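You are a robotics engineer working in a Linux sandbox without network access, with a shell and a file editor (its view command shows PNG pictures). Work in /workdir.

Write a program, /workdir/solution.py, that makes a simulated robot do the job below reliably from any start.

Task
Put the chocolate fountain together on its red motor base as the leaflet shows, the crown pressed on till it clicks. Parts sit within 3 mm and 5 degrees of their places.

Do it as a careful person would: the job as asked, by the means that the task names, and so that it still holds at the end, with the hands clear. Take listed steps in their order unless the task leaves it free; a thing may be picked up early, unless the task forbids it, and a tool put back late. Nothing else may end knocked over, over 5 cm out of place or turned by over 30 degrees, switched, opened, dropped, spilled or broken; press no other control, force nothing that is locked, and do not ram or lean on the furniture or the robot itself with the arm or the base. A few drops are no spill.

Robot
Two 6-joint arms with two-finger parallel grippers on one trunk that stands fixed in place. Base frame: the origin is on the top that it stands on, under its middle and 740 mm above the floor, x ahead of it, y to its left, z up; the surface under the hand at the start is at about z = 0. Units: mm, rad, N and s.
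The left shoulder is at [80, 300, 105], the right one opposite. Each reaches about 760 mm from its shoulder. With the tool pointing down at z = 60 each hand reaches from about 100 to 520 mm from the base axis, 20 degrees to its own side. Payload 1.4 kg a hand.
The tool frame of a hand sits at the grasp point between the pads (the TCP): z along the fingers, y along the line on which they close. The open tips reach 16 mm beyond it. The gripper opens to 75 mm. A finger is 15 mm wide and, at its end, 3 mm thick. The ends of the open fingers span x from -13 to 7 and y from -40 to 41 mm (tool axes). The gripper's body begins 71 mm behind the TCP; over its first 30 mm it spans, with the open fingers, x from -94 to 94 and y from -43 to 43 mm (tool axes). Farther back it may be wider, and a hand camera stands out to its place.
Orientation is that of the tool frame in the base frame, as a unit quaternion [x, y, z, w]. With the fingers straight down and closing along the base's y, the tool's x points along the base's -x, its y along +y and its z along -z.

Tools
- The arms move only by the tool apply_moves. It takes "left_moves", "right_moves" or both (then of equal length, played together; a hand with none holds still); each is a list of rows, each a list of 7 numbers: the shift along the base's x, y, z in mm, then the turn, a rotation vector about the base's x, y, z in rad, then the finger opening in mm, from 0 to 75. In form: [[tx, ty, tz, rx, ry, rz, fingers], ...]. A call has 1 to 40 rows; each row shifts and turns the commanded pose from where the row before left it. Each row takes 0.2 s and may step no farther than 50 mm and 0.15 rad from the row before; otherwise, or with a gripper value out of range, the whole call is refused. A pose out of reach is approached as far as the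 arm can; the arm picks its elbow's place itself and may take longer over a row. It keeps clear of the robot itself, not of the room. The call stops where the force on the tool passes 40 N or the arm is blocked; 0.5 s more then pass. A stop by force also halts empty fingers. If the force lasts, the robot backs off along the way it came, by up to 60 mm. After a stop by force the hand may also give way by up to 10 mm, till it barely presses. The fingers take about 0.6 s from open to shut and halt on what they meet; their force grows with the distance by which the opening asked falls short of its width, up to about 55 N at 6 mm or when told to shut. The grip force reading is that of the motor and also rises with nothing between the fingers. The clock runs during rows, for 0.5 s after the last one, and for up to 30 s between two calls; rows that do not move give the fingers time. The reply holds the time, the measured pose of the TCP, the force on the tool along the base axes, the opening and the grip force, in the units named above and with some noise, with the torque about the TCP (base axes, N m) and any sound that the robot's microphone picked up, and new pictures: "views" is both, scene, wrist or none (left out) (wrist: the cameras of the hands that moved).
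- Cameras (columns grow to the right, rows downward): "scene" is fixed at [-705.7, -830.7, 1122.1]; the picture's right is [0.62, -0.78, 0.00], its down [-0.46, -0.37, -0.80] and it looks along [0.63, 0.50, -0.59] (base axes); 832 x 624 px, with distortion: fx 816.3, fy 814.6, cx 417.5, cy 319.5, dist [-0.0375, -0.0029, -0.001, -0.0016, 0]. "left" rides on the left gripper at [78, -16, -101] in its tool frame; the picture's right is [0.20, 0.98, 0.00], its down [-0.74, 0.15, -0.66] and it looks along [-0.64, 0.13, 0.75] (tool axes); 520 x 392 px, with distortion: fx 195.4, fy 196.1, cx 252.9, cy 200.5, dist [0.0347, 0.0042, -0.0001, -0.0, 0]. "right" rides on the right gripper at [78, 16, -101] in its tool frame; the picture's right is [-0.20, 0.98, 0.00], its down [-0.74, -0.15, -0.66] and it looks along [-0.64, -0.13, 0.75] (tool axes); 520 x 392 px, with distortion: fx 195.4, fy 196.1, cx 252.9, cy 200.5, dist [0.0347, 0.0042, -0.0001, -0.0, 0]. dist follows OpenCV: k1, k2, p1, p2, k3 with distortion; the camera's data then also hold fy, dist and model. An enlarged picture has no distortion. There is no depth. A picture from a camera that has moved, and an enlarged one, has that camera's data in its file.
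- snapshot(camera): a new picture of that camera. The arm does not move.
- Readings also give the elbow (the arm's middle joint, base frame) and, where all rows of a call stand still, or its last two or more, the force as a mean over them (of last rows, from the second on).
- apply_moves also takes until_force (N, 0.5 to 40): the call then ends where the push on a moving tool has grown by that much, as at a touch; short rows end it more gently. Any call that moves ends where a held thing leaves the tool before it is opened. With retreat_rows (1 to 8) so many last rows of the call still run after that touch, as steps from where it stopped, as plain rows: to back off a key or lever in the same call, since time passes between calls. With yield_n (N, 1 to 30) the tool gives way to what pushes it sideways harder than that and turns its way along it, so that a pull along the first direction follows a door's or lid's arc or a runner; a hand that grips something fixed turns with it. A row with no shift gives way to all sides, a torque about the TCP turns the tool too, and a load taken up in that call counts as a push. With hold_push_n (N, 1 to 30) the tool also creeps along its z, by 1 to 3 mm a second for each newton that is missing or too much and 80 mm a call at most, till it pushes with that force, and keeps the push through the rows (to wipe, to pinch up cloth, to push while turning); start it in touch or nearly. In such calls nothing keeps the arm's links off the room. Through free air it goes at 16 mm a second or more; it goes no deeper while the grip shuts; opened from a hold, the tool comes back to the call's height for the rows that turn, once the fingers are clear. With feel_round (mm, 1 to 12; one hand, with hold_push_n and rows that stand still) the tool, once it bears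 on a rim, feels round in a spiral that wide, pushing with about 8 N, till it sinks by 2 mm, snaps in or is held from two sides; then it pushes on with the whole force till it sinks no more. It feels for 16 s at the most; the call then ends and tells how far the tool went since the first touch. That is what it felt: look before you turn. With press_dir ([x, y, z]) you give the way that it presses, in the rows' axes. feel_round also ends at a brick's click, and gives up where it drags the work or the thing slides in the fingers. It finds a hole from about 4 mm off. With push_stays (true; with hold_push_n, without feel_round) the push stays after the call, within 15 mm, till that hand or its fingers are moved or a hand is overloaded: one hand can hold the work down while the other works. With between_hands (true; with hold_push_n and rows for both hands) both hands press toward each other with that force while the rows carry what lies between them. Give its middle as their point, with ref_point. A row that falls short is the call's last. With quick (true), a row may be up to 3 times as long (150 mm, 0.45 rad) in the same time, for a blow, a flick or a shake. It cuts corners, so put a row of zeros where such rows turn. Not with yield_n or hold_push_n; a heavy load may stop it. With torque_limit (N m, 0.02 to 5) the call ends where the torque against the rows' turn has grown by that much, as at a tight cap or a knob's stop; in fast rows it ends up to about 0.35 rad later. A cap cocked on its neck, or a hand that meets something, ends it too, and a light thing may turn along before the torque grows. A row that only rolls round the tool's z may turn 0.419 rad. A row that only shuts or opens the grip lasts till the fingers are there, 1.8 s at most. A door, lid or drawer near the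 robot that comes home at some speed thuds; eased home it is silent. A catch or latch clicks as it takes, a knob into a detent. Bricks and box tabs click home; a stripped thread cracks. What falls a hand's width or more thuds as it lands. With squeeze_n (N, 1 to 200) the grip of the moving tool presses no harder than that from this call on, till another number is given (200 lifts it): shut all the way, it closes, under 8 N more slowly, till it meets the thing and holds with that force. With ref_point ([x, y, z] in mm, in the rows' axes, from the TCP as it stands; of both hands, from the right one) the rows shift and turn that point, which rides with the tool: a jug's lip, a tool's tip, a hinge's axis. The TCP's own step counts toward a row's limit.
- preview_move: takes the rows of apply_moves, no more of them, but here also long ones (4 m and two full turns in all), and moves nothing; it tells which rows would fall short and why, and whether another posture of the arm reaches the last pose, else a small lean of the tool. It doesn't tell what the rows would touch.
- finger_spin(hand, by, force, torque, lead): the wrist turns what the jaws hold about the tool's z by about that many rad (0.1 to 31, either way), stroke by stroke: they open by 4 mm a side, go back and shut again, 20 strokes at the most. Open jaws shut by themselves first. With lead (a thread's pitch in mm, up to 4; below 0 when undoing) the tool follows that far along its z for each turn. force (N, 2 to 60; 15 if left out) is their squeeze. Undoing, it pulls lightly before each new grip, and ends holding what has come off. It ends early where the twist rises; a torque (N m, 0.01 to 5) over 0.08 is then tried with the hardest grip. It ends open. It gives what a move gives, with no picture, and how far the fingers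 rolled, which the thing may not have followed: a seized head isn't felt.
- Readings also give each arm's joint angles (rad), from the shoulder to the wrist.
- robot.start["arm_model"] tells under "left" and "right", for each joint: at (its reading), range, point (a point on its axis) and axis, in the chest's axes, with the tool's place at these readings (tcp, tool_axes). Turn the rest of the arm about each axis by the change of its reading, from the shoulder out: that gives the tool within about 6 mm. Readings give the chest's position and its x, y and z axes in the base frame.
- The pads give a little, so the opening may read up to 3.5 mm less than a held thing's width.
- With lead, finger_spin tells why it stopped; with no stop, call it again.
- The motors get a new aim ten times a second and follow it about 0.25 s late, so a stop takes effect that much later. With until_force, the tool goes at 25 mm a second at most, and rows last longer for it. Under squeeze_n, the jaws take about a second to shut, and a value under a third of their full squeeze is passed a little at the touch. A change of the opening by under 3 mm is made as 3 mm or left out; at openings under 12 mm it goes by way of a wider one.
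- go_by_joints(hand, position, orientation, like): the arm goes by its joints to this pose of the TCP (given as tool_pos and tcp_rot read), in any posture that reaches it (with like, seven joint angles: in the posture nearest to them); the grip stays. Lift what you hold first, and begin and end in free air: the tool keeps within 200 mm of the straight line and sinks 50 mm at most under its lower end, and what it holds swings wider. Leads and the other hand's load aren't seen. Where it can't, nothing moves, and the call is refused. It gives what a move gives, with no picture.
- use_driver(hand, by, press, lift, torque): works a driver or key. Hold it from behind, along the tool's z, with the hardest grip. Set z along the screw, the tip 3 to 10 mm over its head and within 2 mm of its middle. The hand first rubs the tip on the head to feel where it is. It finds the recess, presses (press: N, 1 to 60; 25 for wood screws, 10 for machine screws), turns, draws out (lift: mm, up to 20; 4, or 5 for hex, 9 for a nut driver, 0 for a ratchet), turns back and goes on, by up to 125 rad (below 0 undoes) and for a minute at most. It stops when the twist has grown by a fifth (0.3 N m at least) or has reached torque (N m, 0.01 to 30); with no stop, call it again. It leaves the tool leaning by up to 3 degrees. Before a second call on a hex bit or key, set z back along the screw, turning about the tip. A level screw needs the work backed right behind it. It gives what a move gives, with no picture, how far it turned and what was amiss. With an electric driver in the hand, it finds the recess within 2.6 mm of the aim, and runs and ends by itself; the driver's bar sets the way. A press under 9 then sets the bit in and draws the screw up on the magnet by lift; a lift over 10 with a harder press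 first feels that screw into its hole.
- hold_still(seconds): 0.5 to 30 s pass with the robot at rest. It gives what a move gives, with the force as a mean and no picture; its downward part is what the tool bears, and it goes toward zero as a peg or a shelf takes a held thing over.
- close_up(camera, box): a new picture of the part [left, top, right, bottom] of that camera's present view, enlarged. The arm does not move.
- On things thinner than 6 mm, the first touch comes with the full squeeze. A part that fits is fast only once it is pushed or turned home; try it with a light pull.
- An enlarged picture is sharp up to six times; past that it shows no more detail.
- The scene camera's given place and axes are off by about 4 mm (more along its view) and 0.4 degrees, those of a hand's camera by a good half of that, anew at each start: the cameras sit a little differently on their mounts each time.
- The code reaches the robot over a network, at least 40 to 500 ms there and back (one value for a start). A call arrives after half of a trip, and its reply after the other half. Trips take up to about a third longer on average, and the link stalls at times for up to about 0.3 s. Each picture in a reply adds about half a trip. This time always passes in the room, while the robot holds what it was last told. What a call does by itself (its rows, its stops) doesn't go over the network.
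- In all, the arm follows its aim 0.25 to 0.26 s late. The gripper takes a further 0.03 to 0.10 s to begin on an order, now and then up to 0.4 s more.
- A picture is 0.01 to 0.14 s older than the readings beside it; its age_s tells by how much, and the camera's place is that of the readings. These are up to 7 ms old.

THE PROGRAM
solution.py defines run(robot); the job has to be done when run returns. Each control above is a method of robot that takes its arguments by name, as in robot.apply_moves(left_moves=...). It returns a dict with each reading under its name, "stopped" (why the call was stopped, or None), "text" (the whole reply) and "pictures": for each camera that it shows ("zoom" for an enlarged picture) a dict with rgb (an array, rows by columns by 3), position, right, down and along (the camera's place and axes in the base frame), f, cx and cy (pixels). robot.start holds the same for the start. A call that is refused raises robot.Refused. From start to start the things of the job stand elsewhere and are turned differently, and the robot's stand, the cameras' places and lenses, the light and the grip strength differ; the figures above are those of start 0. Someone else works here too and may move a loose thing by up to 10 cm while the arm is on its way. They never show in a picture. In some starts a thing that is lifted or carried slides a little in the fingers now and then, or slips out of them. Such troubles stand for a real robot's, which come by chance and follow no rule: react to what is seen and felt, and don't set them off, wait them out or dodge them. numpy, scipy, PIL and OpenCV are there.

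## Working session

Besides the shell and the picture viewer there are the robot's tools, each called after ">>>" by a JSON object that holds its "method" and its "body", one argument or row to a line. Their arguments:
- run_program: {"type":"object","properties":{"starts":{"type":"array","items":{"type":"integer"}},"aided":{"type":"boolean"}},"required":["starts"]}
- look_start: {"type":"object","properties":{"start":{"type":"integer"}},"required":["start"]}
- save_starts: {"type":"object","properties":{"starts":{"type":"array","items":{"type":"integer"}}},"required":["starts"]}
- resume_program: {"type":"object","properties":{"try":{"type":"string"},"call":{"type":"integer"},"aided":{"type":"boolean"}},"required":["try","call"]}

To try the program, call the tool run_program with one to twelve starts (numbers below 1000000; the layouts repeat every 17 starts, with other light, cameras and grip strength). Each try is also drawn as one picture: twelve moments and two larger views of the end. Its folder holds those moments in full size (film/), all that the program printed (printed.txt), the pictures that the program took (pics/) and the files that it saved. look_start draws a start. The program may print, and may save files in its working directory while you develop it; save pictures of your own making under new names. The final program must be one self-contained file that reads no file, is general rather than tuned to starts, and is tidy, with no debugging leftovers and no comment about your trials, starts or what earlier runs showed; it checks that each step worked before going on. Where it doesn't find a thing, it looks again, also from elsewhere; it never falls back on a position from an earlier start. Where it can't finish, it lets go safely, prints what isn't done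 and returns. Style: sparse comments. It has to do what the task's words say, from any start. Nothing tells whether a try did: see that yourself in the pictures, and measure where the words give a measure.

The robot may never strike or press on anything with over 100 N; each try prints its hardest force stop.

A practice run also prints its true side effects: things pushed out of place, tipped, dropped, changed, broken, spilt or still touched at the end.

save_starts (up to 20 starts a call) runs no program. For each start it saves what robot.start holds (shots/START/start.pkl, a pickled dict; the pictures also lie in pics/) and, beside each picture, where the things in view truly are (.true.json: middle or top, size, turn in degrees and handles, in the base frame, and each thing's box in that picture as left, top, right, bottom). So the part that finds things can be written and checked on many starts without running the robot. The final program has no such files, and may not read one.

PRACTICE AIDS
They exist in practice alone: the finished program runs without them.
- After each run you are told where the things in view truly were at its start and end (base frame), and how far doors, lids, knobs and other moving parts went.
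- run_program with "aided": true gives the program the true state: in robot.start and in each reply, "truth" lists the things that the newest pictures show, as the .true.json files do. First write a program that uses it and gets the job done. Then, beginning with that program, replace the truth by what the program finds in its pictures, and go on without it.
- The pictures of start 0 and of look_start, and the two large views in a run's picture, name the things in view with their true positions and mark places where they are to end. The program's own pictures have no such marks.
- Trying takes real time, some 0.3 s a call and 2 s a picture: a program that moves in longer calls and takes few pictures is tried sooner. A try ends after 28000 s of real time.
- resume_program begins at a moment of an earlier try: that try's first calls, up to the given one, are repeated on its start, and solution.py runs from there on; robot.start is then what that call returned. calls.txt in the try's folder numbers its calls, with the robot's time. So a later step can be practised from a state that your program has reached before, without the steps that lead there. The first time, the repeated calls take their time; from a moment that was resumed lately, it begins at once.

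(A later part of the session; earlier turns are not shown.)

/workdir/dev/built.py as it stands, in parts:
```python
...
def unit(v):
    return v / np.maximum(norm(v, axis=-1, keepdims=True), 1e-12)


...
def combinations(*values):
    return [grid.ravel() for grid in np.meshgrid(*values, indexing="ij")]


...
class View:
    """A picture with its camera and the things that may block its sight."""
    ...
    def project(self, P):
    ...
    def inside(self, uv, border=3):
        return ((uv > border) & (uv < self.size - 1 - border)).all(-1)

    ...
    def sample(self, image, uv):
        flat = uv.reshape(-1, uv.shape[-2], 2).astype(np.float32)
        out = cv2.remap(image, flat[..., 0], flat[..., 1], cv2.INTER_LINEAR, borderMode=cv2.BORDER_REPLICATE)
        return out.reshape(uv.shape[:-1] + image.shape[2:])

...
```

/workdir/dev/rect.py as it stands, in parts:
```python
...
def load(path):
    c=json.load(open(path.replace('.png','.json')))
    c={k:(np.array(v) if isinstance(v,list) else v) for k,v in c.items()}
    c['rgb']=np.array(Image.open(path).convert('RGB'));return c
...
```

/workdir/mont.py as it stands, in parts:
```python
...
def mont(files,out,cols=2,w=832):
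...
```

>>> {"method": "run_program", "body": {
  "starts": [17,18,19,20,21,22,23,24,25],
  "aided": true
}}

```text
start 17: the program ran to its end; ended at 43 s after 20 calls; force stops 0; side effects: none; picture: runs/033_start17/film.png
truly, at the start (base frame, mm): fountain motor base middle [421.0, 123.0, 51.0], turned 3.0 degrees; fountain basin middle [263.0, 355.0, 19.0], turned 56.0 degrees; fountain tower middle [249.0, 188.0, 77.0], turned 126.0 degrees; large fountain tier middle [222.0, -20.0, 17.0], turned 34.0 degrees; medium fountain tier middle [294.0, -258.0, 17.0], turned 140.0 degrees; small fountain tier middle [371.0, -41.0, 17.0], turned 116.0 degrees; fountain auger middle [477.0, 298.0, 11.0], turned 7.0 degrees; fountain crown middle [577.0, -210.0, 10.0], turned 4.0 degrees; black filter foam middle [425.0, -385.0, 45.0], turned -90.0 degrees; filter grid middle [285.0, -366.0, 50.0], turned -90.0 degrees; filter grid middle [285.0, -411.0, 50.0], turned -90.0 degrees; drip stand middle [285.0, -415.0, 13.0], turned -90.0 degrees; blue filter foam middle [425.0, -475.0, 45.0], turned -90.0 degrees; filter impeller middle [285.0, -459.0, 27.0], turned -90.0 degrees; chocolate fountain leaflet middle [624.0, 145.0, 133.0], turned -91.0 degrees; carbon cartridge middle [425.0, -560.0, 45.0], turned -90.0 degrees
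truly, at the end (base frame, mm): fountain motor base middle [421.0, 123.0, 51.0], turned 3.0 degrees; fountain basin middle [263.0, 355.0, 19.0], turned 56.0 degrees; fountain tower middle [249.0, 188.0, 77.0], turned 126.0 degrees; large fountain tier middle [222.0, -20.0, 17.0], turned 34.0 degrees; medium fountain tier middle [294.0, -258.0, 17.0], turned 140.0 degrees; small fountain tier middle [371.0, -41.0, 17.0], turned 116.0 degrees; fountain auger middle [477.0, 298.0, 11.0], turned 7.0 degrees; fountain crown middle [577.0, -210.0, 10.0], turned 4.0 degrees; filter grid middle [285.0, -411.0, 50.0], turned -90.0 degrees; filter grid middle [285.0, -366.0, 50.0], turned -90.0 degrees; filter impeller middle [285.0, -459.0, 27.0], turned -90.0 degrees; drip stand middle [285.0, -415.0, 13.0], turned -90.0 degrees; blue filter foam middle [425.0, -475.0, 45.0], turned -90.0 degrees; black filter foam middle [425.0, -385.0, 45.0], turned -90.0 degrees; carbon cartridge middle [425.0, -560.0, 45.0], turned -90.0 degrees; filter case middle [285.0, -640.0, 60.0], turned -90.0 degrees

start 18: the program ran to its end; ended at 39 s after 20 calls; force stops 0; side effects: none; picture: runs/033_start18/film.png
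truly, at the start (base frame, mm): fountain motor base middle [306.0, 423.0, 51.0], turned -97.0 degrees; fountain basin middle [188.0, 643.0, 19.0], turned 29.0 degrees; fountain tower middle [466.0, 373.0, 77.0], turned 22.0 degrees; large fountain tier middle [359.0, 217.0, 17.0], turned -101.0 degrees; medium fountain tier middle [90.0, 121.0, 17.0], turned -155.0 degrees; small fountain tier middle [338.0, 84.0, 17.0], turned 72.0 degrees; fountain auger middle [387.0, 683.0, 11.0], turned -36.0 degrees; fountain crown middle [464.0, 252.0, 10.0], turned 89.0 degrees; carbon cartridge middle [425.0, -260.0, 45.0], turned -90.0 degrees; blue filter foam middle [425.0, -175.0, 45.0], turned -90.0 degrees; filter case middle [285.0, -340.0, 60.0], turned -90.0 degrees; filter lid middle [425.0, -455.0, 28.0], turned -90.0 degrees; black filter foam middle [425.0, -85.0, 45.0], turned -90.0 degrees; filter grid middle [285.0, -111.0, 50.0], turned -90.0 degrees; aquarium filter leaflet middle [631.0, -340.0, 133.0], turned -90.0 degrees; drip stand middle [285.0, -115.0, 13.0], turned -90.0 degrees
truly, at the end (base frame, mm): fountain motor base middle [306.0, 423.0, 51.0], turned -97.0 degrees; fountain basin middle [188.0, 643.0, 19.0], turned 29.0 degrees; fountain tower middle [466.0, 373.0, 77.0], turned 22.0 degrees; large fountain tier middle [359.0, 217.0, 17.0], turned -101.0 degrees; medium fountain tier middle [90.0, 121.0, 17.0], turned -155.0 degrees; small fountain tier middle [338.0, 84.0, 17.0], turned 72.0 degrees; fountain auger middle [387.0, 683.0, 11.0], turned -36.0 degrees; fountain crown middle [464.0, 252.0, 10.0], turned 89.0 degrees; filter case middle [285.0, -340.0, 60.0], turned -90.0 degrees; filter lid middle [425.0, -455.0, 28.0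], turned -90.0 degrees; carbon cartridge middle [425.0, -260.0, 45.0], turned -90.0 degrees; filter impeller middle [285.0, -159.0, 27.0], turned -90.0 degrees; blue filter foam middle [425.0, -175.0, 45.0], turned -90.0 degrees; filter grid middle [285.0, -111.0, 50.0], turned -90.0 degrees; aquarium filter leaflet middle [631.0, -340.0, 133.0], turned -90.0 degrees

start 19: the program ran to its end; ended at 39 s after 20 calls; force stops 0; side effects: none; picture: runs/033_start19/film.png
truly, at the start (base frame, mm): fountain motor base middle [387.0, 240.0, 51.0], turned -108.0 degrees; fountain basin middle [218.0, 485.0, 19.0], turned 122.0 degrees; fountain tower middle [334.0, 63.0, 77.0], turned 170.0 degrees; large fountain tier middle [198.0, 61.0, 17.0], turned 104.0 degrees; medium fountain tier middle [218.0, -104.0, 17.0], turned -7.0 degrees; small fountain tier middle [440.0, 49.0, 17.0], turned 155.0 degrees; fountain auger middle [454.0, 460.0, 11.0], turned 15.0 degrees; fountain crown middle [332.0, -148.0, 10.0], turned 56.0 degrees; black filter foam middle [425.0, -285.0, 45.0], turned -90.0 degrees; blue filter foam middle [425.0, -375.0, 45.0], turned -90.0 degrees; filter grid middle [285.0, -311.0, 50.0], turned -90.0 degrees; filter grid middle [285.0, -266.0, 50.0], turned -90.0 degrees; filter impeller middle [285.0, -359.0, 27.0], turned -90.0 degrees; drip stand middle [285.0, -315.0, 13.0], turned -90.0 degrees; carbon cartridge middle [425.0, -460.0, 45.0], turned -90.0 degrees; chocolate fountain leaflet middle [628.0, 273.0, 133.0], turned -87.0 degrees
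truly, at the end (base frame, mm): fountain motor base middle [387.0, 240.0, 51.0], turned -108.0 degrees; fountain basin middle [218.0, 485.0, 19.0], turned 122.0 degrees; fountain tower middle [334.0, 63.0, 77.0], turned 170.0 degrees; large fountain tier middle [198.0, 61.0, 17.0], turned 104.0 degrees; medium fountain tier middle [218.0, -104.0, 17.0], turned -7.0 degrees; small fountain tier middle [440.0, 49.0, 17.0], turned 155.0 degrees; fountain auger middle [454.0, 460.0, 11.0], turned 15.0 degrees; fountain crown middle [332.0, -148.0, 10.0], turned 56.0 degrees; filter grid middle [285.0, -311.0, 50.0], turned -90.0 degrees; filter impeller middle [285.0, -359.0, 27.0], turned -90.0 degrees; filter case middle [285.0, -540.0, 60.0], turned -90.0 degrees; carbon cartridge middle [425.0, -460.0, 45.0], turned -90.0 degrees; filter grid middle [285.0, -266.0, 50.0], turned -90.0 degrees; blue filter foam middle [425.0, -375.0, 45.0], turned -90.0 degrees; drip stand middle [285.0, -315.0, 13.0], turned -90.0 degrees; black filter foam middle [425.0, -285.0, 45.0], turned -90.0 degrees

start 20: the program ran to its end; ended at 42 s after 20 calls; force stops 0; side effects: none; picture: runs/033_start20/film.png
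truly, at the start (base frame, mm): fountain motor base middle [211.0, 12.0, 51.0], turned 1.0 degrees; fountain basin middle [227.0, 270.0, 19.0], turned -90.0 degrees; fountain tower middle [413.0, -91.0, 77.0], turned -48.0 degrees; large fountain tier middle [159.0, -162.0, 17.0], turned -151.0 degrees; medium fountain tier middle [291.0, -350.0, 17.0], turned 37.0 degrees; small fountain tier middle [507.0, -297.0, 17.0], turned -107.0 degrees; fountain auger middle [441.0, 290.0, 11.0], turned -11.0 degrees; fountain crown middle [408.0, -361.0, 10.0], turned -14.0 degrees; black filter foam middle [425.0, -485.0, 45.0], turned -90.0 degrees; filter grid middle [285.0, -466.0, 50.0], turned -90.0 degrees; filter grid middle [285.0, -511.0, 50.0], turned -90.0 degrees; drip stand middle [285.0, -515.0, 13.0], turned -90.0 degrees; blue filter foam middle [425.0, -575.0, 45.0], turned -90.0 degrees; filter impeller middle [285.0, -559.0, 27.0], turned -90.0 degrees; chocolate fountain leaflet middle [622.0, 50.0, 133.0], turned -86.0 degrees; carbon cartridge middle [425.0, -660.0, 45.0], turned -90.0 degrees
truly, at the end (base frame, mm): fountain motor base middle [211.0, 12.0, 51.0], turned 1.0 degrees; fountain basin middle [227.0, 270.0, 19.0], turned -90.0 degrees; fountain tower middle [413.0, -91.0, 77.0], turned -48.0 degrees; large fountain tier middle [159.0, -162.0, 17.0], turned -151.0 degrees; medium fountain tier middle [291.0, -350.0, 17.0], turned 37.0 degrees; small fountain tier middle [507.0, -297.0, 17.0], turned -107.0 degrees; fountain auger middle [441.0, 290.0, 11.0], turned -11.0 degrees; fountain crown middle [408.0, -361.0, 10.0], turned -14.0 degrees; filter grid middle [285.0, -466.0, 50.0], turned -90.0 degrees; filter grid middle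 [285.0, -511.0, 50.0], turned -90.0 degrees; filter impeller middle [285.0, -559.0, 27.0], turned -90.0 degrees; drip stand middle [285.0, -515.0, 13.0], turned -90.0 degrees; black filter foam middle [425.0, -485.0, 45.0], turned -90.0 degrees; blue filter foam middle [425.0, -575.0, 45.0], turned -90.0 degrees; carbon cartridge middle [425.0, -660.0, 45.0], turned -90.0 degrees; filter case middle [285.0, -740.0, 60.0], turned -90.0 degrees

start 21: the program ran to its end; ended at 41 s after 20 calls; force stops 0; side effects: none; picture: runs/033_start21/film.png
truly, at the start (base frame, mm): fountain motor base middle [275.0, 188.0, 51.0], turned 153.0 degrees; fountain basin middle [326.0, 415.0, 19.0], turned -5.0 degrees; fountain tower middle [434.0, 88.0, 77.0], turned -167.0 degrees; large fountain tier middle [239.0, -90.0, 17.0], turned -128.0 degrees; medium fountain tier middle [281.0, -264.0, 17.0], turned -144.0 degrees; small fountain tier middle [510.0, -248.0, 17.0], turned -8.0 degrees; fountain auger middle [457.0, 321.0, 11.0], turned 0.0 degrees; fountain crown middle [396.0, -87.0, 10.0], turned 130.0 degrees; black filter foam middle [425.0, -385.0, 45.0], turned -90.0 degrees; filter grid middle [285.0, -366.0, 50.0], turned -90.0 degrees; filter grid middle [285.0, -411.0, 50.0], turned -90.0 degrees; drip stand middle [285.0, -415.0, 13.0], turned -90.0 degrees; blue filter foam middle [425.0, -475.0, 45.0], turned -90.0 degrees; filter impeller middle [285.0, -459.0, 27.0], turned -90.0 degrees; chocolate fountain leaflet middle [596.0, 136.0, 133.0], turned -94.0 degrees; carbon cartridge middle [425.0, -560.0, 45.0], turned -90.0 degrees
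truly, at the end (base frame, mm): fountain motor base middle [275.0, 188.0, 51.0], turned 153.0 degrees; fountain basin middle [326.0, 415.0, 19.0], turned -5.0 degrees; fountain tower middle [434.0, 88.0, 77.0], turned -167.0 degrees; large fountain tier middle [239.0, -90.0, 17.0], turned -128.0 degrees; medium fountain tier middle [281.0, -264.0, 17.0], turned -144.0 degrees; small fountain tier middle [510.0, -248.0, 17.0], turned -8.0 degrees; fountain auger middle [457.0, 321.0, 11.0], turned 0.0 degrees; fountain crown middle [396.0, -87.0, 10.0], turned 130.0 degrees; filter grid middle [285.0, -411.0, 50.0], turned -90.0 degrees; filter grid middle [285.0, -366.0, 50.0], turned -90.0 degrees; filter impeller middle [285.0, -459.0, 27.0], turned -90.0 degrees; drip stand middle [285.0, -415.0, 13.0], turned -90.0 degrees; blue filter foam middle [425.0, -475.0, 45.0], turned -90.0 degrees; black filter foam middle [425.0, -385.0, 45.0], turned -90.0 degrees; carbon cartridge middle [425.0, -560.0, 45.0], turned -90.0 degrees; filter case middle [285.0, -640.0, 60.0], turned -90.0 degrees

start 22: the program ran to its end; ended at 43 s after 20 calls; force stops 0; side effects: none; picture: runs/033_start22/film.png
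truly, at the start (base frame, mm): fountain motor base middle [297.0, 206.0, 51.0], turned -19.0 degrees; fountain basin middle [306.0, 479.0, 19.0], turned -27.0 degrees; fountain tower middle [422.0, 65.0, 77.0], turned 73.0 degrees; large fountain tier middle [234.0, 14.0, 17.0], turned 58.0 degrees; medium fountain tier middle [200.0, -166.0, 17.0], turned 164.0 degrees; small fountain tier middle [487.0, -64.0, 17.0], turned -21.0 degrees; fountain auger middle [464.0, 394.0, 11.0], turned -11.0 degrees; fountain crown middle [477.0, 146.0, 10.0], turned 0.0 degrees; black filter foam middle [425.0, -285.0, 45.0], turned -90.0 degrees; blue filter foam middle [425.0, -375.0, 45.0], turned -90.0 degrees; filter grid middle [285.0, -311.0, 50.0], turned -90.0 degrees; filter grid middle [285.0, -266.0, 50.0], turned -90.0 degrees; filter impeller middle [285.0, -359.0, 27.0], turned -90.0 degrees; drip stand middle [285.0, -315.0, 13.0], turned -90.0 degrees; carbon cartridge middle [425.0, -460.0, 45.0], turned -90.0 degrees; chocolate fountain leaflet middle [633.0, 261.0, 133.0], turned -90.0 degrees
truly, at the end (base frame, mm): fountain motor base middle [297.0, 206.0, 51.0], turned -19.0 degrees; fountain basin middle [306.0, 479.0, 19.0], turned -27.0 degrees; fountain tower middle [422.0, 65.0, 77.0], turned 73.0 degrees; large fountain tier middle [234.0, 14.0, 17.0], turned 58.0 degrees; medium fountain tier middle [200.0, -166.0, 17.0], turned 164.0 degrees; small fountain tier middle [487.0, -64.0, 17.0], turned -21.0 degrees; fountain auger middle [464.0, 394.0, 11.0], turned -11.0 degrees; fountain crown middle [477.0, 146.0, 10.0], turned 0.0 degrees; filter case middle [285.0, -540.0, 60.0], turned -90.0 degrees; filter impeller middle [285.0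, -359.0, 27.0], turned -90.0 degrees; filter grid middle [285.0, -311.0, 50.0], turned -90.0 degrees; carbon cartridge middle [425.0, -460.0, 45.0], turned -90.0 degrees; filter grid middle [285.0, -266.0, 50.0], turned -90.0 degrees; blue filter foam middle [425.0, -375.0, 45.0], turned -90.0 degrees; drip stand middle [285.0, -315.0, 13.0], turned -90.0 degrees; black filter foam middle [425.0, -285.0, 45.0], turned -90.0 degrees

start 23: the program ran to its end; ended at 42 s after 20 calls; force stops 0; side effects: none; picture: runs/033_start23/film.png
truly, at the start (base frame, mm): fountain motor base middle [320.0, 220.0, 51.0], turned -90.0 degrees; fountain basin middle [296.0, 444.0, 19.0], turned 92.0 degrees; fountain tower middle [456.0, 123.0, 77.0], turned -121.0 degrees; large fountain tier middle [106.0, 137.0, 17.0], turned 159.0 degrees; medium fountain tier middle [213.0, -97.0, 17.0], turned -169.0 degrees; small fountain tier middle [453.0, -23.0, 17.0], turned -135.0 degrees; fountain auger middle [489.0, 395.0, 11.0], turned 3.0 degrees; fountain crown middle [287.0, 15.0, 10.0], turned -1.0 degrees; black filter foam middle [425.0, -285.0, 45.0], turned -90.0 degrees; blue filter foam middle [425.0, -375.0, 45.0], turned -90.0 degrees; filter grid middle [285.0, -311.0, 50.0], turned -90.0 degrees; filter grid middle [285.0, -266.0, 50.0], turned -90.0 degrees; filter impeller middle [285.0, -359.0, 27.0], turned -90.0 degrees; drip stand middle [285.0, -315.0, 13.0], turned -90.0 degrees; carbon cartridge middle [425.0, -460.0, 45.0], turned -90.0 degrees; chocolate fountain leaflet middle [633.0, 257.0, 133.0], turned -88.0 degrees
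truly, at the end (base frame, mm): fountain motor base middle [320.0, 220.0, 51.0], turned -90.0 degrees; fountain basin middle [296.0, 444.0, 19.0], turned 92.0 degrees; fountain tower middle [456.0, 123.0, 77.0], turned -121.0 degrees; large fountain tier middle [106.0, 137.0, 17.0], turned 159.0 degrees; medium fountain tier middle [213.0, -97.0, 17.0], turned -169.0 degrees; small fountain tier middle [453.0, -23.0, 17.0], turned -135.0 degrees; fountain auger middle [489.0, 395.0, 11.0], turned 3.0 degrees; fountain crown middle [287.0, 15.0, 10.0], turned -1.0 degrees; filter impeller middle [285.0, -359.0, 27.0], turned -90.0 degrees; filter grid middle [285.0, -311.0, 50.0], turned -90.0 degrees; filter case middle [285.0, -540.0, 60.0], turned -90.0 degrees; carbon cartridge middle [425.0, -460.0, 45.0], turned -90.0 degrees; filter grid middle [285.0, -266.0, 50.0], turned -90.0 degrees; blue filter foam middle [425.0, -375.0, 45.0], turned -90.0 degrees; drip stand middle [285.0, -315.0, 13.0], turned -90.0 degrees; black filter foam middle [425.0, -285.0, 45.0], turned -90.0 degrees

start 24: the program ran to its end; ended at 43 s after 20 calls; force stops 0; side effects: none; picture: runs/033_start24/film.png
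truly, at the start (base frame, mm): fountain motor base middle [320.0, -100.0, 51.0], turned -92.0 degrees; fountain basin middle [220.0, 108.0, 19.0], turned 25.0 degrees; fountain tower middle [302.0, -410.0, 77.0], turned -2.0 degrees; large fountain tier middle [377.0, -266.0, 17.0], turned 7.0 degrees; medium fountain tier middle [216.0, -299.0, 17.0], turned -5.0 degrees; small fountain tier middle [561.0, -336.0, 17.0], turned -58.0 degrees; fountain auger middle [455.0, 131.0, 11.0], turned 1.0 degrees; fountain crown middle [467.0, -135.0, 10.0], turned 13.0 degrees; black filter foam middle [425.0, -585.0, 45.0], turned -90.0 degrees; filter grid middle [285.0, -611.0, 50.0], turned -90.0 degrees; chocolate fountain leaflet middle [618.0, -23.0, 133.0], turned -87.0 degrees; drip stand middle [285.0, -615.0, 13.0], turned -90.0 degrees; blue filter foam middle [425.0, -675.0, 45.0], turned -90.0 degrees
truly, at the end (base frame, mm): fountain motor base middle [320.0, -100.0, 51.0], turned -92.0 degrees; fountain basin middle [220.0, 108.0, 19.0], turned 25.0 degrees; fountain tower middle [302.0, -410.0, 77.0], turned -2.0 degrees; large fountain tier middle [377.0, -266.0, 17.0], turned 7.0 degrees; medium fountain tier middle [216.0, -299.0, 17.0], turned -5.0 degrees; small fountain tier middle [561.0, -336.0, 17.0], turned -58.0 degrees; fountain auger middle [455.0, 131.0, 11.0], turned 1.0 degrees; fountain crown middle [467.0, -135.0, 10.0], turned 13.0 degrees; filter grid middle [285.0, -566.0, 50.0], turned -90.0 degrees; filter grid middle [285.0, -611.0, 50.0], turned -90.0 degrees; drip stand middle [285.0, -615.0, 13.0], turned -90.0 degrees; filter impeller middle [285.0, -659.0, 27.0], turned -90.0 degrees; black filter foam middle [425.0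, -585.0, 45.0], turned -90.0 degrees; blue filter foam middle [425.0, -675.0, 45.0], turned -90.0 degrees; carbon cartridge middle [425.0, -760.0, 45.0], turned -90.0 degrees

start 25: the program ran to its end; ended at 40 s after 20 calls; force stops 0; side effects: none; picture: runs/033_start25/film.png
truly, at the start (base frame, mm): fountain motor base middle [379.0, 229.0, 51.0], turned -86.0 degrees; fountain basin middle [278.0, 442.0, 19.0], turned -151.0 degrees; fountain tower middle [206.0, 162.0, 77.0], turned 111.0 degrees; large fountain tier middle [181.0, 22.0, 17.0], turned -34.0 degrees; medium fountain tier middle [129.0, -151.0, 17.0], turned 90.0 degrees; small fountain tier middle [359.0, -43.0, 17.0], turned -21.0 degrees; fountain auger middle [448.0, 413.0, 11.0], turned -6.0 degrees; fountain crown middle [390.0, -187.0, 10.0], turned 118.0 degrees; black filter foam middle [425.0, -285.0, 45.0], turned -90.0 degrees; blue filter foam middle [425.0, -375.0, 45.0], turned -90.0 degrees; filter grid middle [285.0, -311.0, 50.0], turned -90.0 degrees; filter grid middle [285.0, -266.0, 50.0], turned -90.0 degrees; filter impeller middle [285.0, -359.0, 27.0], turned -90.0 degrees; drip stand middle [285.0, -315.0, 13.0], turned -90.0 degrees; carbon cartridge middle [425.0, -460.0, 45.0], turned -90.0 degrees; chocolate fountain leaflet middle [632.0, 166.0, 133.0], turned -89.0 degrees
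truly, at the end (base frame, mm): fountain motor base middle [379.0, 229.0, 51.0], turned -86.0 degrees; fountain basin middle [278.0, 442.0, 19.0], turned -151.0 degrees; fountain tower middle [206.0, 162.0, 77.0], turned 111.0 degrees; large fountain tier middle [181.0, 22.0, 17.0], turned -34.0 degrees; medium fountain tier middle [129.0, -151.0, 17.0], turned 90.0 degrees; small fountain tier middle [359.0, -43.0, 17.0], turned -21.0 degrees; fountain auger middle [448.0, 413.0, 11.0], turned -6.0 degrees; fountain crown middle [390.0, -187.0, 10.0], turned 118.0 degrees; filter impeller middle [285.0, -359.0, 27.0], turned -90.0 degrees; filter grid middle [285.0, -311.0, 50.0], turned -90.0 degrees; filter case middle [285.0, -540.0, 60.0], turned -90.0 degrees; carbon cartridge middle [425.0, -460.0, 45.0], turned -90.0 degrees; filter grid middle [285.0, -266.0, 50.0], turned -90.0 degrees; blue filter foam middle [425.0, -375.0, 45.0], turned -90.0 degrees; drip stand middle [285.0, -315.0, 13.0], turned -90.0 degrees; black filter foam middle [425.0, -285.0, 45.0], turned -90.0 degrees
```

>>> {"method": "run_program", "body": {
  "starts": [26,27,28,29,30,31,32,33],
  "aided": true
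}}

```text
start 26: the program ran to its end; ended at 46 s after 20 calls; force stops 0; side effects: none; picture: runs/034_start26/film.png
truly, at the start (base frame, mm): fountain motor base middle [289.0, 127.0, 51.0], turned 166.0 degrees; fountain basin middle [249.0, 360.0, 19.0], turned 79.0 degrees; fountain tower middle [121.0, 86.0, 77.0], turned 8.0 degrees; large fountain tier middle [140.0, -55.0, 17.0], turned 100.0 degrees; medium fountain tier middle [198.0, -225.0, 17.0], turned 111.0 degrees; small fountain tier middle [348.0, -170.0, 17.0], turned -166.0 degrees; fountain auger middle [413.0, 319.0, 11.0], turned -4.0 degrees; fountain crown middle [372.0, -308.0, 10.0], turned -169.0 degrees; black filter foam middle [375.0, -385.0, 45.0], turned -90.0 degrees; filter grid middle [235.0, -366.0, 50.0], turned -90.0 degrees; blue filter foam middle [375.0, -475.0, 45.0], turned -90.0 degrees; filter grid middle [235.0, -411.0, 50.0], turned -90.0 degrees; drip stand middle [235.0, -415.0, 13.0], turned -90.0 degrees; chocolate fountain leaflet middle [567.0, 121.0, 133.0], turned -92.0 degrees; filter impeller middle [235.0, -459.0, 27.0], turned -90.0 degrees; carbon cartridge middle [375.0, -560.0, 45.0], turned -90.0 degrees
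truly, at the end (base frame, mm): fountain motor base middle [289.0, 127.0, 51.0], turned 166.0 degrees; fountain basin middle [249.0, 360.0, 19.0], turned 79.0 degrees; fountain tower middle [121.0, 86.0, 77.0], turned 8.0 degrees; large fountain tier middle [140.0, -55.0, 17.0], turned 100.0 degrees; medium fountain tier middle [198.0, -225.0, 17.0], turned 111.0 degrees; small fountain tier middle [348.0, -170.0, 17.0], turned -166.0 degrees; fountain auger middle [413.0, 319.0, 11.0], turned -4.0 degrees; fountain crown middle [372.0, -308.0, 10.0], turned -169.0 degrees; filter grid middle [235.0, -411.0, 50.0], turned -90.0 degrees; filter grid middle [235.0, -366.0, 50.0], turned -90.0 degrees; filter impeller middle [235.0, -459.0, 27.0], turned -90.0 degrees; blue filter foam middle [375.0, -475.0, 45.0], turned -90.0 degrees; black filter foam middle [375.0, -385.0, 45.0], turned -90.0 degrees; drip stand middle [235.0, -415.0, 13.0], turned -90.0 degrees; carbon cartridge middle [375.0, -560.0, 45.0], turned -90.0 degrees; filter case middle [235.0, -640.0, 60.0], turned -90.0 degrees

start 27: the program ran to its end; ended at 43 s after 20 calls; force stops 0; side effects: none; picture: runs/034_start27/film.png
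truly, at the start (base frame, mm): fountain motor base middle [209.0, 227.0, 51.0], turned -77.0 degrees; fountain basin middle [243.0, 477.0, 19.0], turned -93.0 degrees; fountain tower middle [175.0, -124.0, 77.0], turned -3.0 degrees; large fountain tier middle [428.0, 160.0, 17.0], turned 7.0 degrees; medium fountain tier middle [292.0, -92.0, 17.0], turned 94.0 degrees; small fountain tier middle [478.0, -29.0, 17.0], turned 109.0 degrees; fountain auger middle [392.0, 364.0, 11.0], turned -2.0 degrees; fountain crown middle [438.0, -179.0, 10.0], turned 62.0 degrees; black filter foam middle [425.0, -285.0, 45.0], turned -90.0 degrees; blue filter foam middle [425.0, -375.0, 45.0], turned -90.0 degrees; filter grid middle [285.0, -311.0, 50.0], turned -90.0 degrees; filter grid middle [285.0, -266.0, 50.0], turned -90.0 degrees; filter impeller middle [285.0, -359.0, 27.0], turned -90.0 degrees; drip stand middle [285.0, -315.0, 13.0], turned -90.0 degrees; carbon cartridge middle [425.0, -460.0, 45.0], turned -90.0 degrees; chocolate fountain leaflet middle [636.0, 291.0, 133.0], turned -89.0 degrees
truly, at the end (base frame, mm): fountain motor base middle [209.0, 227.0, 51.0], turned -77.0 degrees; fountain basin middle [243.0, 477.0, 19.0], turned -93.0 degrees; fountain tower middle [175.0, -124.0, 77.0], turned -3.0 degrees; large fountain tier middle [428.0, 160.0, 17.0], turned 7.0 degrees; medium fountain tier middle [292.0, -92.0, 17.0], turned 94.0 degrees; small fountain tier middle [478.0, -29.0, 17.0], turned 109.0 degrees; fountain auger middle [392.0, 364.0, 11.0], turned -2.0 degrees; fountain crown middle [438.0, -179.0, 10.0], turned 62.0 degrees; filter grid middle [285.0, -311.0, 50.0], turned -90.0 degrees; filter impeller middle [285.0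, -359.0, 27.0], turned -90.0 degrees; filter case middle [285.0, -540.0, 60.0], turned -90.0 degrees; carbon cartridge middle [425.0, -460.0, 45.0], turned -90.0 degrees; filter grid middle [285.0, -266.0, 50.0], turned -90.0 degrees; blue filter foam middle [425.0, -375.0, 45.0], turned -90.0 degrees; drip stand middle [285.0, -315.0, 13.0], turned -90.0 degrees; black filter foam middle [425.0, -285.0, 45.0], turned -90.0 degrees

start 28: the program ran to its end; ended at 40 s after 20 calls; force stops 0; side effects: none; picture: runs/034_start28/film.png
truly, at the start (base frame, mm): fountain motor base middle [229.0, 237.0, 51.0], turned -37.0 degrees; fountain basin middle [157.0, 478.0, 19.0], turned -122.0 degrees; fountain tower middle [417.0, 96.0, 77.0], turned -101.0 degrees; large fountain tier middle [249.0, 49.0, 17.0], turned -93.0 degrees; medium fountain tier middle [436.0, -14.0, 17.0], turned 64.0 degrees; small fountain tier middle [561.0, -205.0, 17.0], turned 123.0 degrees; fountain auger middle [374.0, 497.0, 11.0], turned 20.0 degrees; fountain crown middle [407.0, 190.0, 10.0], turned -117.0 degrees; black filter foam middle [425.0, -285.0, 45.0], turned -90.0 degrees; blue filter foam middle [425.0, -375.0, 45.0], turned -90.0 degrees; filter grid middle [285.0, -311.0, 50.0], turned -90.0 degrees; filter grid middle [285.0, -266.0, 50.0], turned -90.0 degrees; filter impeller middle [285.0, -359.0, 27.0], turned -90.0 degrees; drip stand middle [285.0, -315.0, 13.0], turned -90.0 degrees; carbon cartridge middle [425.0, -460.0, 45.0], turned -90.0 degrees; chocolate fountain leaflet middle [633.0, 234.0, 133.0], turned -89.0 degrees
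truly, at the end (base frame, mm): fountain motor base middle [229.0, 237.0, 51.0], turned -37.0 degrees; fountain basin middle [157.0, 478.0, 19.0], turned -122.0 degrees; fountain tower middle [417.0, 96.0, 77.0], turned -101.0 degrees; large fountain tier middle [249.0, 49.0, 17.0], turned -93.0 degrees; medium fountain tier middle [436.0, -14.0, 17.0], turned 64.0 degrees; small fountain tier middle [561.0, -205.0, 17.0], turned 123.0 degrees; fountain auger middle [374.0, 497.0, 11.0], turned 20.0 degrees; fountain crown middle [407.0, 190.0, 10.0], turned -117.0 degrees; filter impeller middle [285.0, -359.0, 27.0], turned -90.0 degrees; filter grid middle [285.0, -311.0, 50.0], turned -90.0 degrees; filter case middle [285.0, -540.0, 60.0], turned -90.0 degrees; carbon cartridge middle [425.0, -460.0, 45.0], turned -90.0 degrees; filter grid middle [285.0, -266.0, 50.0], turned -90.0 degrees; blue filter foam middle [425.0, -375.0, 45.0], turned -90.0 degrees; drip stand middle [285.0, -315.0, 13.0], turned -90.0 degrees; black filter foam middle [425.0, -285.0, 45.0], turned -90.0 degrees

start 29: the program ran to its end; ended at 39 s after 20 calls; force stops 0; side effects: none; picture: runs/034_start29/film.png
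truly, at the start (base frame, mm): fountain motor base middle [320.0, 123.0, 51.0], turned 3.0 degrees; fountain basin middle [215.0, 364.0, 19.0], turned -97.0 degrees; fountain tower middle [393.0, -181.0, 77.0], turned 27.0 degrees; large fountain tier middle [157.0, 29.0, 17.0], turned -83.0 degrees; medium fountain tier middle [92.0, -132.0, 17.0], turned -128.0 degrees; small fountain tier middle [327.0, -91.0, 17.0], turned 86.0 degrees; fountain auger middle [459.0, 350.0, 11.0], turned -25.0 degrees; fountain crown middle [430.0, -42.0, 10.0], turned 27.0 degrees; black filter foam middle [425.0, -385.0, 45.0], turned -90.0 degrees; filter grid middle [285.0, -366.0, 50.0], turned -90.0 degrees; filter grid middle [285.0, -411.0, 50.0], turned -90.0 degrees; drip stand middle [285.0, -415.0, 13.0], turned -90.0 degrees; blue filter foam middle [425.0, -475.0, 45.0], turned -90.0 degrees; filter impeller middle [285.0, -459.0, 27.0], turned -90.0 degrees; chocolate fountain leaflet middle [635.0, 175.0, 133.0], turned -87.0 degrees; carbon cartridge middle [425.0, -560.0, 45.0], turned -90.0 degrees
truly, at the end (base frame, mm): fountain motor base middle [320.0, 123.0, 51.0], turned 3.0 degrees; fountain basin middle [215.0, 364.0, 19.0], turned -97.0 degrees; fountain tower middle [393.0, -181.0, 77.0], turned 27.0 degrees; large fountain tier middle [157.0, 29.0, 17.0], turned -83.0 degrees; medium fountain tier middle [92.0, -132.0, 17.0], turned -128.0 degrees; small fountain tier middle [327.0, -91.0, 17.0], turned 86.0 degrees; fountain auger middle [459.0, 350.0, 11.0], turned -25.0 degrees; fountain crown middle [430.0, -42.0, 10.0], turned 27.0 degrees; filter grid middle [285.0, -411.0, 50.0], turned -90.0 degrees; filter grid middle [285.0, -366.0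, 50.0], turned -90.0 degrees; filter impeller middle [285.0, -459.0, 27.0], turned -90.0 degrees; drip stand middle [285.0, -415.0, 13.0], turned -90.0 degrees; blue filter foam middle [425.0, -475.0, 45.0], turned -90.0 degrees; black filter foam middle [425.0, -385.0, 45.0], turned -90.0 degrees; carbon cartridge middle [425.0, -560.0, 45.0], turned -90.0 degrees; filter case middle [285.0, -640.0, 60.0], turned -90.0 degrees

start 30: the program ran to its end; ended at 43 s after 20 calls; force stops 0; side effects: none; picture: runs/034_start30/film.png
truly, at the start (base frame, mm): fountain motor base middle [327.0, -187.0, 51.0], turned -89.0 degrees; fountain basin middle [221.0, 128.0, 19.0], turned 169.0 degrees; fountain tower middle [202.0, -37.0, 77.0], turned 54.0 degrees; large fountain tier middle [60.0, -134.0, 17.0], turned -8.0 degrees; medium fountain tier middle [219.0, -345.0, 17.0], turned -177.0 degrees; small fountain tier middle [398.0, -359.0, 17.0], turned -19.0 degrees; fountain auger middle [393.0, 111.0, 11.0], turned -4.0 degrees; fountain crown middle [291.0, -469.0, 10.0], turned -148.0 degrees; black filter foam middle [325.0, -535.0, 45.0], turned -90.0 degrees; chocolate fountain leaflet middle [533.0, -55.0, 133.0], turned -90.0 degrees; filter grid middle [185.0, -516.0, 50.0], turned -90.0 degrees; blue filter foam middle [325.0, -625.0, 45.0], turned -90.0 degrees; filter grid middle [185.0, -561.0, 50.0], turned -90.0 degrees; drip stand middle [185.0, -565.0, 13.0], turned -90.0 degrees; filter impeller middle [185.0, -609.0, 27.0], turned -90.0 degrees; carbon cartridge middle [325.0, -710.0, 45.0], turned -90.0 degrees
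truly, at the end (base frame, mm): fountain motor base middle [327.0, -187.0, 51.0], turned -89.0 degrees; fountain basin middle [221.0, 128.0, 19.0], turned 169.0 degrees; fountain tower middle [202.0, -37.0, 77.0], turned 54.0 degrees; large fountain tier middle [60.0, -134.0, 17.0], turned -8.0 degrees; medium fountain tier middle [219.0, -345.0, 17.0], turned -177.0 degrees; small fountain tier middle [398.0, -359.0, 17.0], turned -19.0 degrees; fountain auger middle [393.0, 111.0, 11.0], turned -4.0 degrees; fountain crown middle [291.0, -469.0, 10.0], turned -148.0 degrees; filter grid middle [185.0, -516.0, 50.0], turned -90.0 degrees; black filter foam middle [325.0, -535.0, 45.0], turned -90.0 degrees; filter grid middle [185.0, -561.0, 50.0], turned -90.0 degrees; blue filter foam middle [325.0, -625.0, 45.0], turned -90.0 degrees; drip stand middle [185.0, -565.0, 13.0], turned -90.0 degrees; filter impeller middle [185.0, -609.0, 27.0], turned -90.0 degrees; carbon cartridge middle [325.0, -710.0, 45.0], turned -90.0 degrees; filter case middle [185.0, -790.0, 60.0], turned -90.0 degrees

start 31: the program ran to its end; ended at 42 s after 20 calls; force stops 0; side effects: none; picture: runs/034_start31/film.png
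truly, at the start (base frame, mm): fountain motor base middle [239.0, 235.0, 51.0], turned -157.0 degrees; fountain basin middle [196.0, 520.0, 19.0], turned -5.0 degrees; fountain tower middle [455.0, 302.0, 77.0], turned -162.0 degrees; large fountain tier middle [182.0, 18.0, 17.0], turned -27.0 degrees; medium fountain tier middle [431.0, 54.0, 17.0], turned -161.0 degrees; small fountain tier middle [384.0, -72.0, 17.0], turned -80.0 degrees; fountain auger middle [360.0, 516.0, 11.0], turned 3.0 degrees; fountain crown middle [502.0, -72.0, 10.0], turned -101.0 degrees; black filter foam middle [425.0, -285.0, 45.0], turned -90.0 degrees; blue filter foam middle [425.0, -375.0, 45.0], turned -90.0 degrees; filter grid middle [285.0, -311.0, 50.0], turned -90.0 degrees; filter grid middle [285.0, -266.0, 50.0], turned -90.0 degrees; filter impeller middle [285.0, -359.0, 27.0], turned -90.0 degrees; drip stand middle [285.0, -315.0, 13.0], turned -90.0 degrees; carbon cartridge middle [425.0, -460.0, 45.0], turned -90.0 degrees; chocolate fountain leaflet middle [625.0, 193.0, 133.0], turned -90.0 degrees
truly, at the end (base frame, mm): fountain motor base middle [239.0, 235.0, 51.0], turned -157.0 degrees; fountain basin middle [196.0, 520.0, 19.0], turned -5.0 degrees; fountain tower middle [455.0, 302.0, 77.0], turned -162.0 degrees; large fountain tier middle [182.0, 18.0, 17.0], turned -27.0 degrees; medium fountain tier middle [431.0, 54.0, 17.0], turned -161.0 degrees; small fountain tier middle [384.0, -72.0, 17.0], turned -80.0 degrees; fountain auger middle [360.0, 516.0, 11.0], turned 3.0 degrees; fountain crown middle [502.0, -72.0, 10.0], turned -101.0 degrees; filter impeller middle [285.0, -359.0, 27.0], turned -90.0 degrees; filter grid middle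 [285.0, -311.0, 50.0], turned -90.0 degrees; filter case middle [285.0, -540.0, 60.0], turned -90.0 degrees; carbon cartridge middle [425.0, -460.0, 45.0], turned -90.0 degrees; filter grid middle [285.0, -266.0, 50.0], turned -90.0 degrees; blue filter foam middle [425.0, -375.0, 45.0], turned -90.0 degrees; drip stand middle [285.0, -315.0, 13.0], turned -90.0 degrees; black filter foam middle [425.0, -285.0, 45.0], turned -90.0 degrees

start 32: the program ran to its end; ended at 39 s after 20 calls; force stops 0; side effects: none; picture: runs/034_start32/film.png
truly, at the start (base frame, mm): fountain motor base middle [328.0, 142.0, 51.0], turned -76.0 degrees; fountain basin middle [277.0, 362.0, 19.0], turned 103.0 degrees; fountain tower middle [442.0, 3.0, 77.0], turned -48.0 degrees; large fountain tier middle [154.0, -14.0, 17.0], turned 88.0 degrees; medium fountain tier middle [251.0, -170.0, 17.0], turned 167.0 degrees; small fountain tier middle [462.0, -131.0, 17.0], turned -113.0 degrees; fountain auger middle [482.0, 209.0, 11.0], turned -9.0 degrees; fountain crown middle [257.0, -276.0, 10.0], turned -83.0 degrees; black filter foam middle [425.0, -385.0, 45.0], turned -90.0 degrees; filter grid middle [285.0, -366.0, 50.0], turned -90.0 degrees; filter grid middle [285.0, -411.0, 50.0], turned -90.0 degrees; drip stand middle [285.0, -415.0, 13.0], turned -90.0 degrees; blue filter foam middle [425.0, -475.0, 45.0], turned -90.0 degrees; filter impeller middle [285.0, -459.0, 27.0], turned -90.0 degrees; carbon cartridge middle [425.0, -560.0, 45.0], turned -90.0 degrees; chocolate fountain leaflet middle [631.0, 95.0, 133.0], turned -88.0 degrees
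truly, at the end (base frame, mm): fountain motor base middle [328.0, 142.0, 51.0], turned -76.0 degrees; fountain basin middle [277.0, 362.0, 19.0], turned 103.0 degrees; fountain tower middle [442.0, 3.0, 77.0], turned -48.0 degrees; large fountain tier middle [154.0, -14.0, 17.0], turned 88.0 degrees; medium fountain tier middle [251.0, -170.0, 17.0], turned 167.0 degrees; small fountain tier middle [462.0, -131.0, 17.0], turned -113.0 degrees; fountain auger middle [482.0, 209.0, 11.0], turned -9.0 degrees; fountain crown middle [257.0, -276.0, 10.0], turned -83.0 degrees; filter grid middle [285.0, -411.0, 50.0], turned -90.0 degrees; filter grid middle [285.0, -366.0, 50.0], turned -90.0 degrees; filter impeller middle [285.0, -459.0, 27.0], turned -90.0 degrees; drip stand middle [285.0, -415.0, 13.0], turned -90.0 degrees; blue filter foam middle [425.0, -475.0, 45.0], turned -90.0 degrees; black filter foam middle [425.0, -385.0, 45.0], turned -90.0 degrees; carbon cartridge middle [425.0, -560.0, 45.0], turned -90.0 degrees; filter case middle [285.0, -640.0, 60.0], turned -90.0 degrees

start 33: the program ran to its end; ended at 41 s after 20 calls; force stops 0; side effects: none; picture: runs/034_start33/film.png
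truly, at the start (base frame, mm): fountain motor base middle [231.0, -104.0, 51.0], turned 81.0 degrees; fountain basin middle [168.0, 133.0, 19.0], turned -74.0 degrees; fountain tower middle [370.0, -102.0, 77.0], turned -176.0 degrees; large fountain tier middle [196.0, -287.0, 17.0], turned -104.0 degrees; medium fountain tier middle [436.0, -472.0, 17.0], turned 149.0 degrees; small fountain tier middle [349.0, -258.0, 17.0], turned -59.0 degrees; fountain auger middle [362.0, 125.0, 11.0], turned 3.0 degrees; fountain crown middle [242.0, -422.0, 10.0], turned -1.0 degrees; chocolate fountain leaflet middle [580.0, -129.0, 133.0], turned -92.0 degrees; black filter foam middle [375.0, -635.0, 45.0], turned -90.0 degrees; filter grid middle [235.0, -616.0, 50.0], turned -90.0 degrees; filter grid middle [235.0, -661.0, 50.0], turned -90.0 degrees; drip stand middle [235.0, -665.0, 13.0], turned -90.0 degrees
truly, at the end (base frame, mm): fountain motor base middle [231.0, -104.0, 51.0], turned 81.0 degrees; fountain basin middle [168.0, 133.0, 19.0], turned -74.0 degrees; fountain tower middle [370.0, -102.0, 77.0], turned -176.0 degrees; large fountain tier middle [196.0, -287.0, 17.0], turned -104.0 degrees; medium fountain tier middle [436.0, -472.0, 17.0], turned 149.0 degrees; small fountain tier middle [349.0, -258.0, 17.0], turned -59.0 degrees; fountain auger middle [362.0, 125.0, 11.0], turned 3.0 degrees; fountain crown middle [242.0, -422.0, 10.0], turned -1.0 degrees; filter grid middle [235.0, -616.0, 50.0], turned -90.0 degrees; filter grid middle [235.0, -661.0, 50.0], turned -90.0 degrees; black filter foam middle [375.0, -635.0, 45.0], turned -90.0 degrees; drip stand middle [235.0, -665.0, 13.0], turned -90.0 degrees; filter impeller middle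 [235.0, -709.0, 27.0], turned -90.0 degrees; blue filter foam middle [375.0, -725.0, 45.0], turned -90.0 degrees
```

```bash
cd /workdir && cat > dev/sv.py <<'E'
from fake import *
import glob
def data(s): return pickle.load(open(glob.glob('/workdir/runs/03[34]_start%d/survey.pkl'%s)[0],'rb'))
def truth(d):
    T={}
    for r in [d['start']]+[r for _,_,r in d['shots']]:
        for t in r.get('truth') or []: T[t['name']+str(np.round(t['centre'],-1))]=t
    return list(T.values())
E
cat > dev/s1.py <<'E'
from sv import *
ims=[]
for s in range(17,34):
    d=data(s);row=[]
    for n,q,r in d['shots']:
        v=View(r['pictures'][n]);x,y=combinations(np.linspace(80,450,30),np.linspace(-450,500,60));uv=v.project(np.c_[x,y,0*x]);uv=uv[v.inside(uv)]
        L=np.log(cv2.GaussianBlur(v.rgb.astype(np.float32),(0,0),1)+6);ab=L[...,:2]-L[...,1:]
        c=v.sample(ab,uv[None])[0];c=c[(c[:,1]>.25)&(c[:,0]>.08)&(c[:,0]<c[:,1])]
        row.append('%.2f,%.2f'%tuple(np.median(c,0)))
    print(s,*row)
E
python dev/s1.py
```

```text
17 0.10,0.34 0.17,0.45 0.16,0.42 0.16,0.44 0.18,0.44 0.17,0.37 0.17,0.36
18 0.22,0.41 0.28,0.55 0.25,0.47 0.23,0.46 0.36,0.97 0.22,0.44 0.21,0.41
19 0.25,0.46 0.24,0.44 0.24,0.47 0.24,0.48 0.26,0.51 0.25,0.43 0.24,0.39
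20 0.24,0.42 0.20,0.45 0.19,0.41 0.19,0.41 0.21,0.45 0.19,0.39 0.19,0.38
21 0.24,0.45 0.23,0.46 0.23,0.45 0.24,0.44 0.26,0.51 0.25,0.46 0.24,0.42
22 0.23,0.45 0.25,0.46 0.25,0.47 0.25,0.50 0.29,0.60 0.26,0.45 0.25,0.43
23 0.23,0.43 0.21,0.47 0.21,0.45 0.21,0.45 0.22,0.49 0.22,0.46 0.21,0.41
24 0.24,0.47 0.23,0.44 0.24,0.44 0.24,0.44 0.25,0.46 0.25,0.43 0.25,0.41
25 0.24,0.40 0.21,0.42 0.20,0.40 0.20,0.40 0.23,0.47 0.22,0.40 0.21,0.38
26 0.20,0.44 0.18,0.44 0.17,0.40 0.17,0.39 0.19,0.44 0.20,0.43 0.20,0.42
27 0.21,0.45 0.23,0.53 0.22,0.49 0.22,0.51 0.24,0.51 0.23,0.42 0.24,0.47
28 0.24,0.53 0.21,0.53 0.21,0.51 0.21,0.56 0.24,0.58 0.25,0.57 0.25,0.56
29 0.20,0.48 0.21,0.53 0.20,0.47 0.20,0.49 0.19,0.51 0.19,0.47 0.19,0.47
30 0.21,0.47 0.22,0.49 0.22,0.48 0.23,0.51 0.19,0.48 0.18,0.41 0.17,0.39
31 0.20,0.41 0.22,0.42 0.22,0.43 0.23,0.45 0.23,0.51 0.22,0.43 0.22,0.42
32 0.20,0.38 0.21,0.44 0.21,0.43 0.22,0.45 0.18,0.44 0.19,0.43 0.18,0.39
33 0.20,0.44 0.20,0.47 0.22,0.47 0.22,0.47 0.25,0.45 0.24,0.44 0.25,0.45
```

```bash
cd /workdir && cat > dev/s2.py <<'E'
from sv import *
def classes(rgb,tone=np.array([.215,.45])):
    s=cv2.GaussianBlur(rgb.astype(np.float32),(0,0),.8)
    L=np.log(s+6);a,b=L[...,0]-L[...,1],L[...,1]-L[...,2]
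    t=unit(tone);sat=(a*t[0]+b*t[1])/norm(tone);hue=(a*t[1]-b*t[0])/np.maximum(sat,.3)/norm(tone)
    v=s.max(2)
    wood=(sat>.55)&(sat<2.1)&(np.abs(hue)<.25)&(v>40)
    red=(a>.45)&(b<.45*a)
    pale=(np.abs(sat)<.55)&(v>110)
    dark=(v<70)&~wood&~red
    return wood,red,pale,dark
ims=[]
for s,k in [(17,0),(17,2),(18,4),(18,3),(31,5),(28,1),(30,0),(32,6)]:
    n,q,r=data(s)['shots'][k];rgb=r['pictures'][n]['rgb'];o=np.full_like(rgb,110)
    for m,c in zip(classes(rgb),[(0,160,0),(255,0,0),(255,255,255),(0,0,0)]): o[m]=c
    ims+=[rgb,o]
mont(ims,'pics/a.png',4,440)
E
python dev/s2.py
```

```text
(no output)
```

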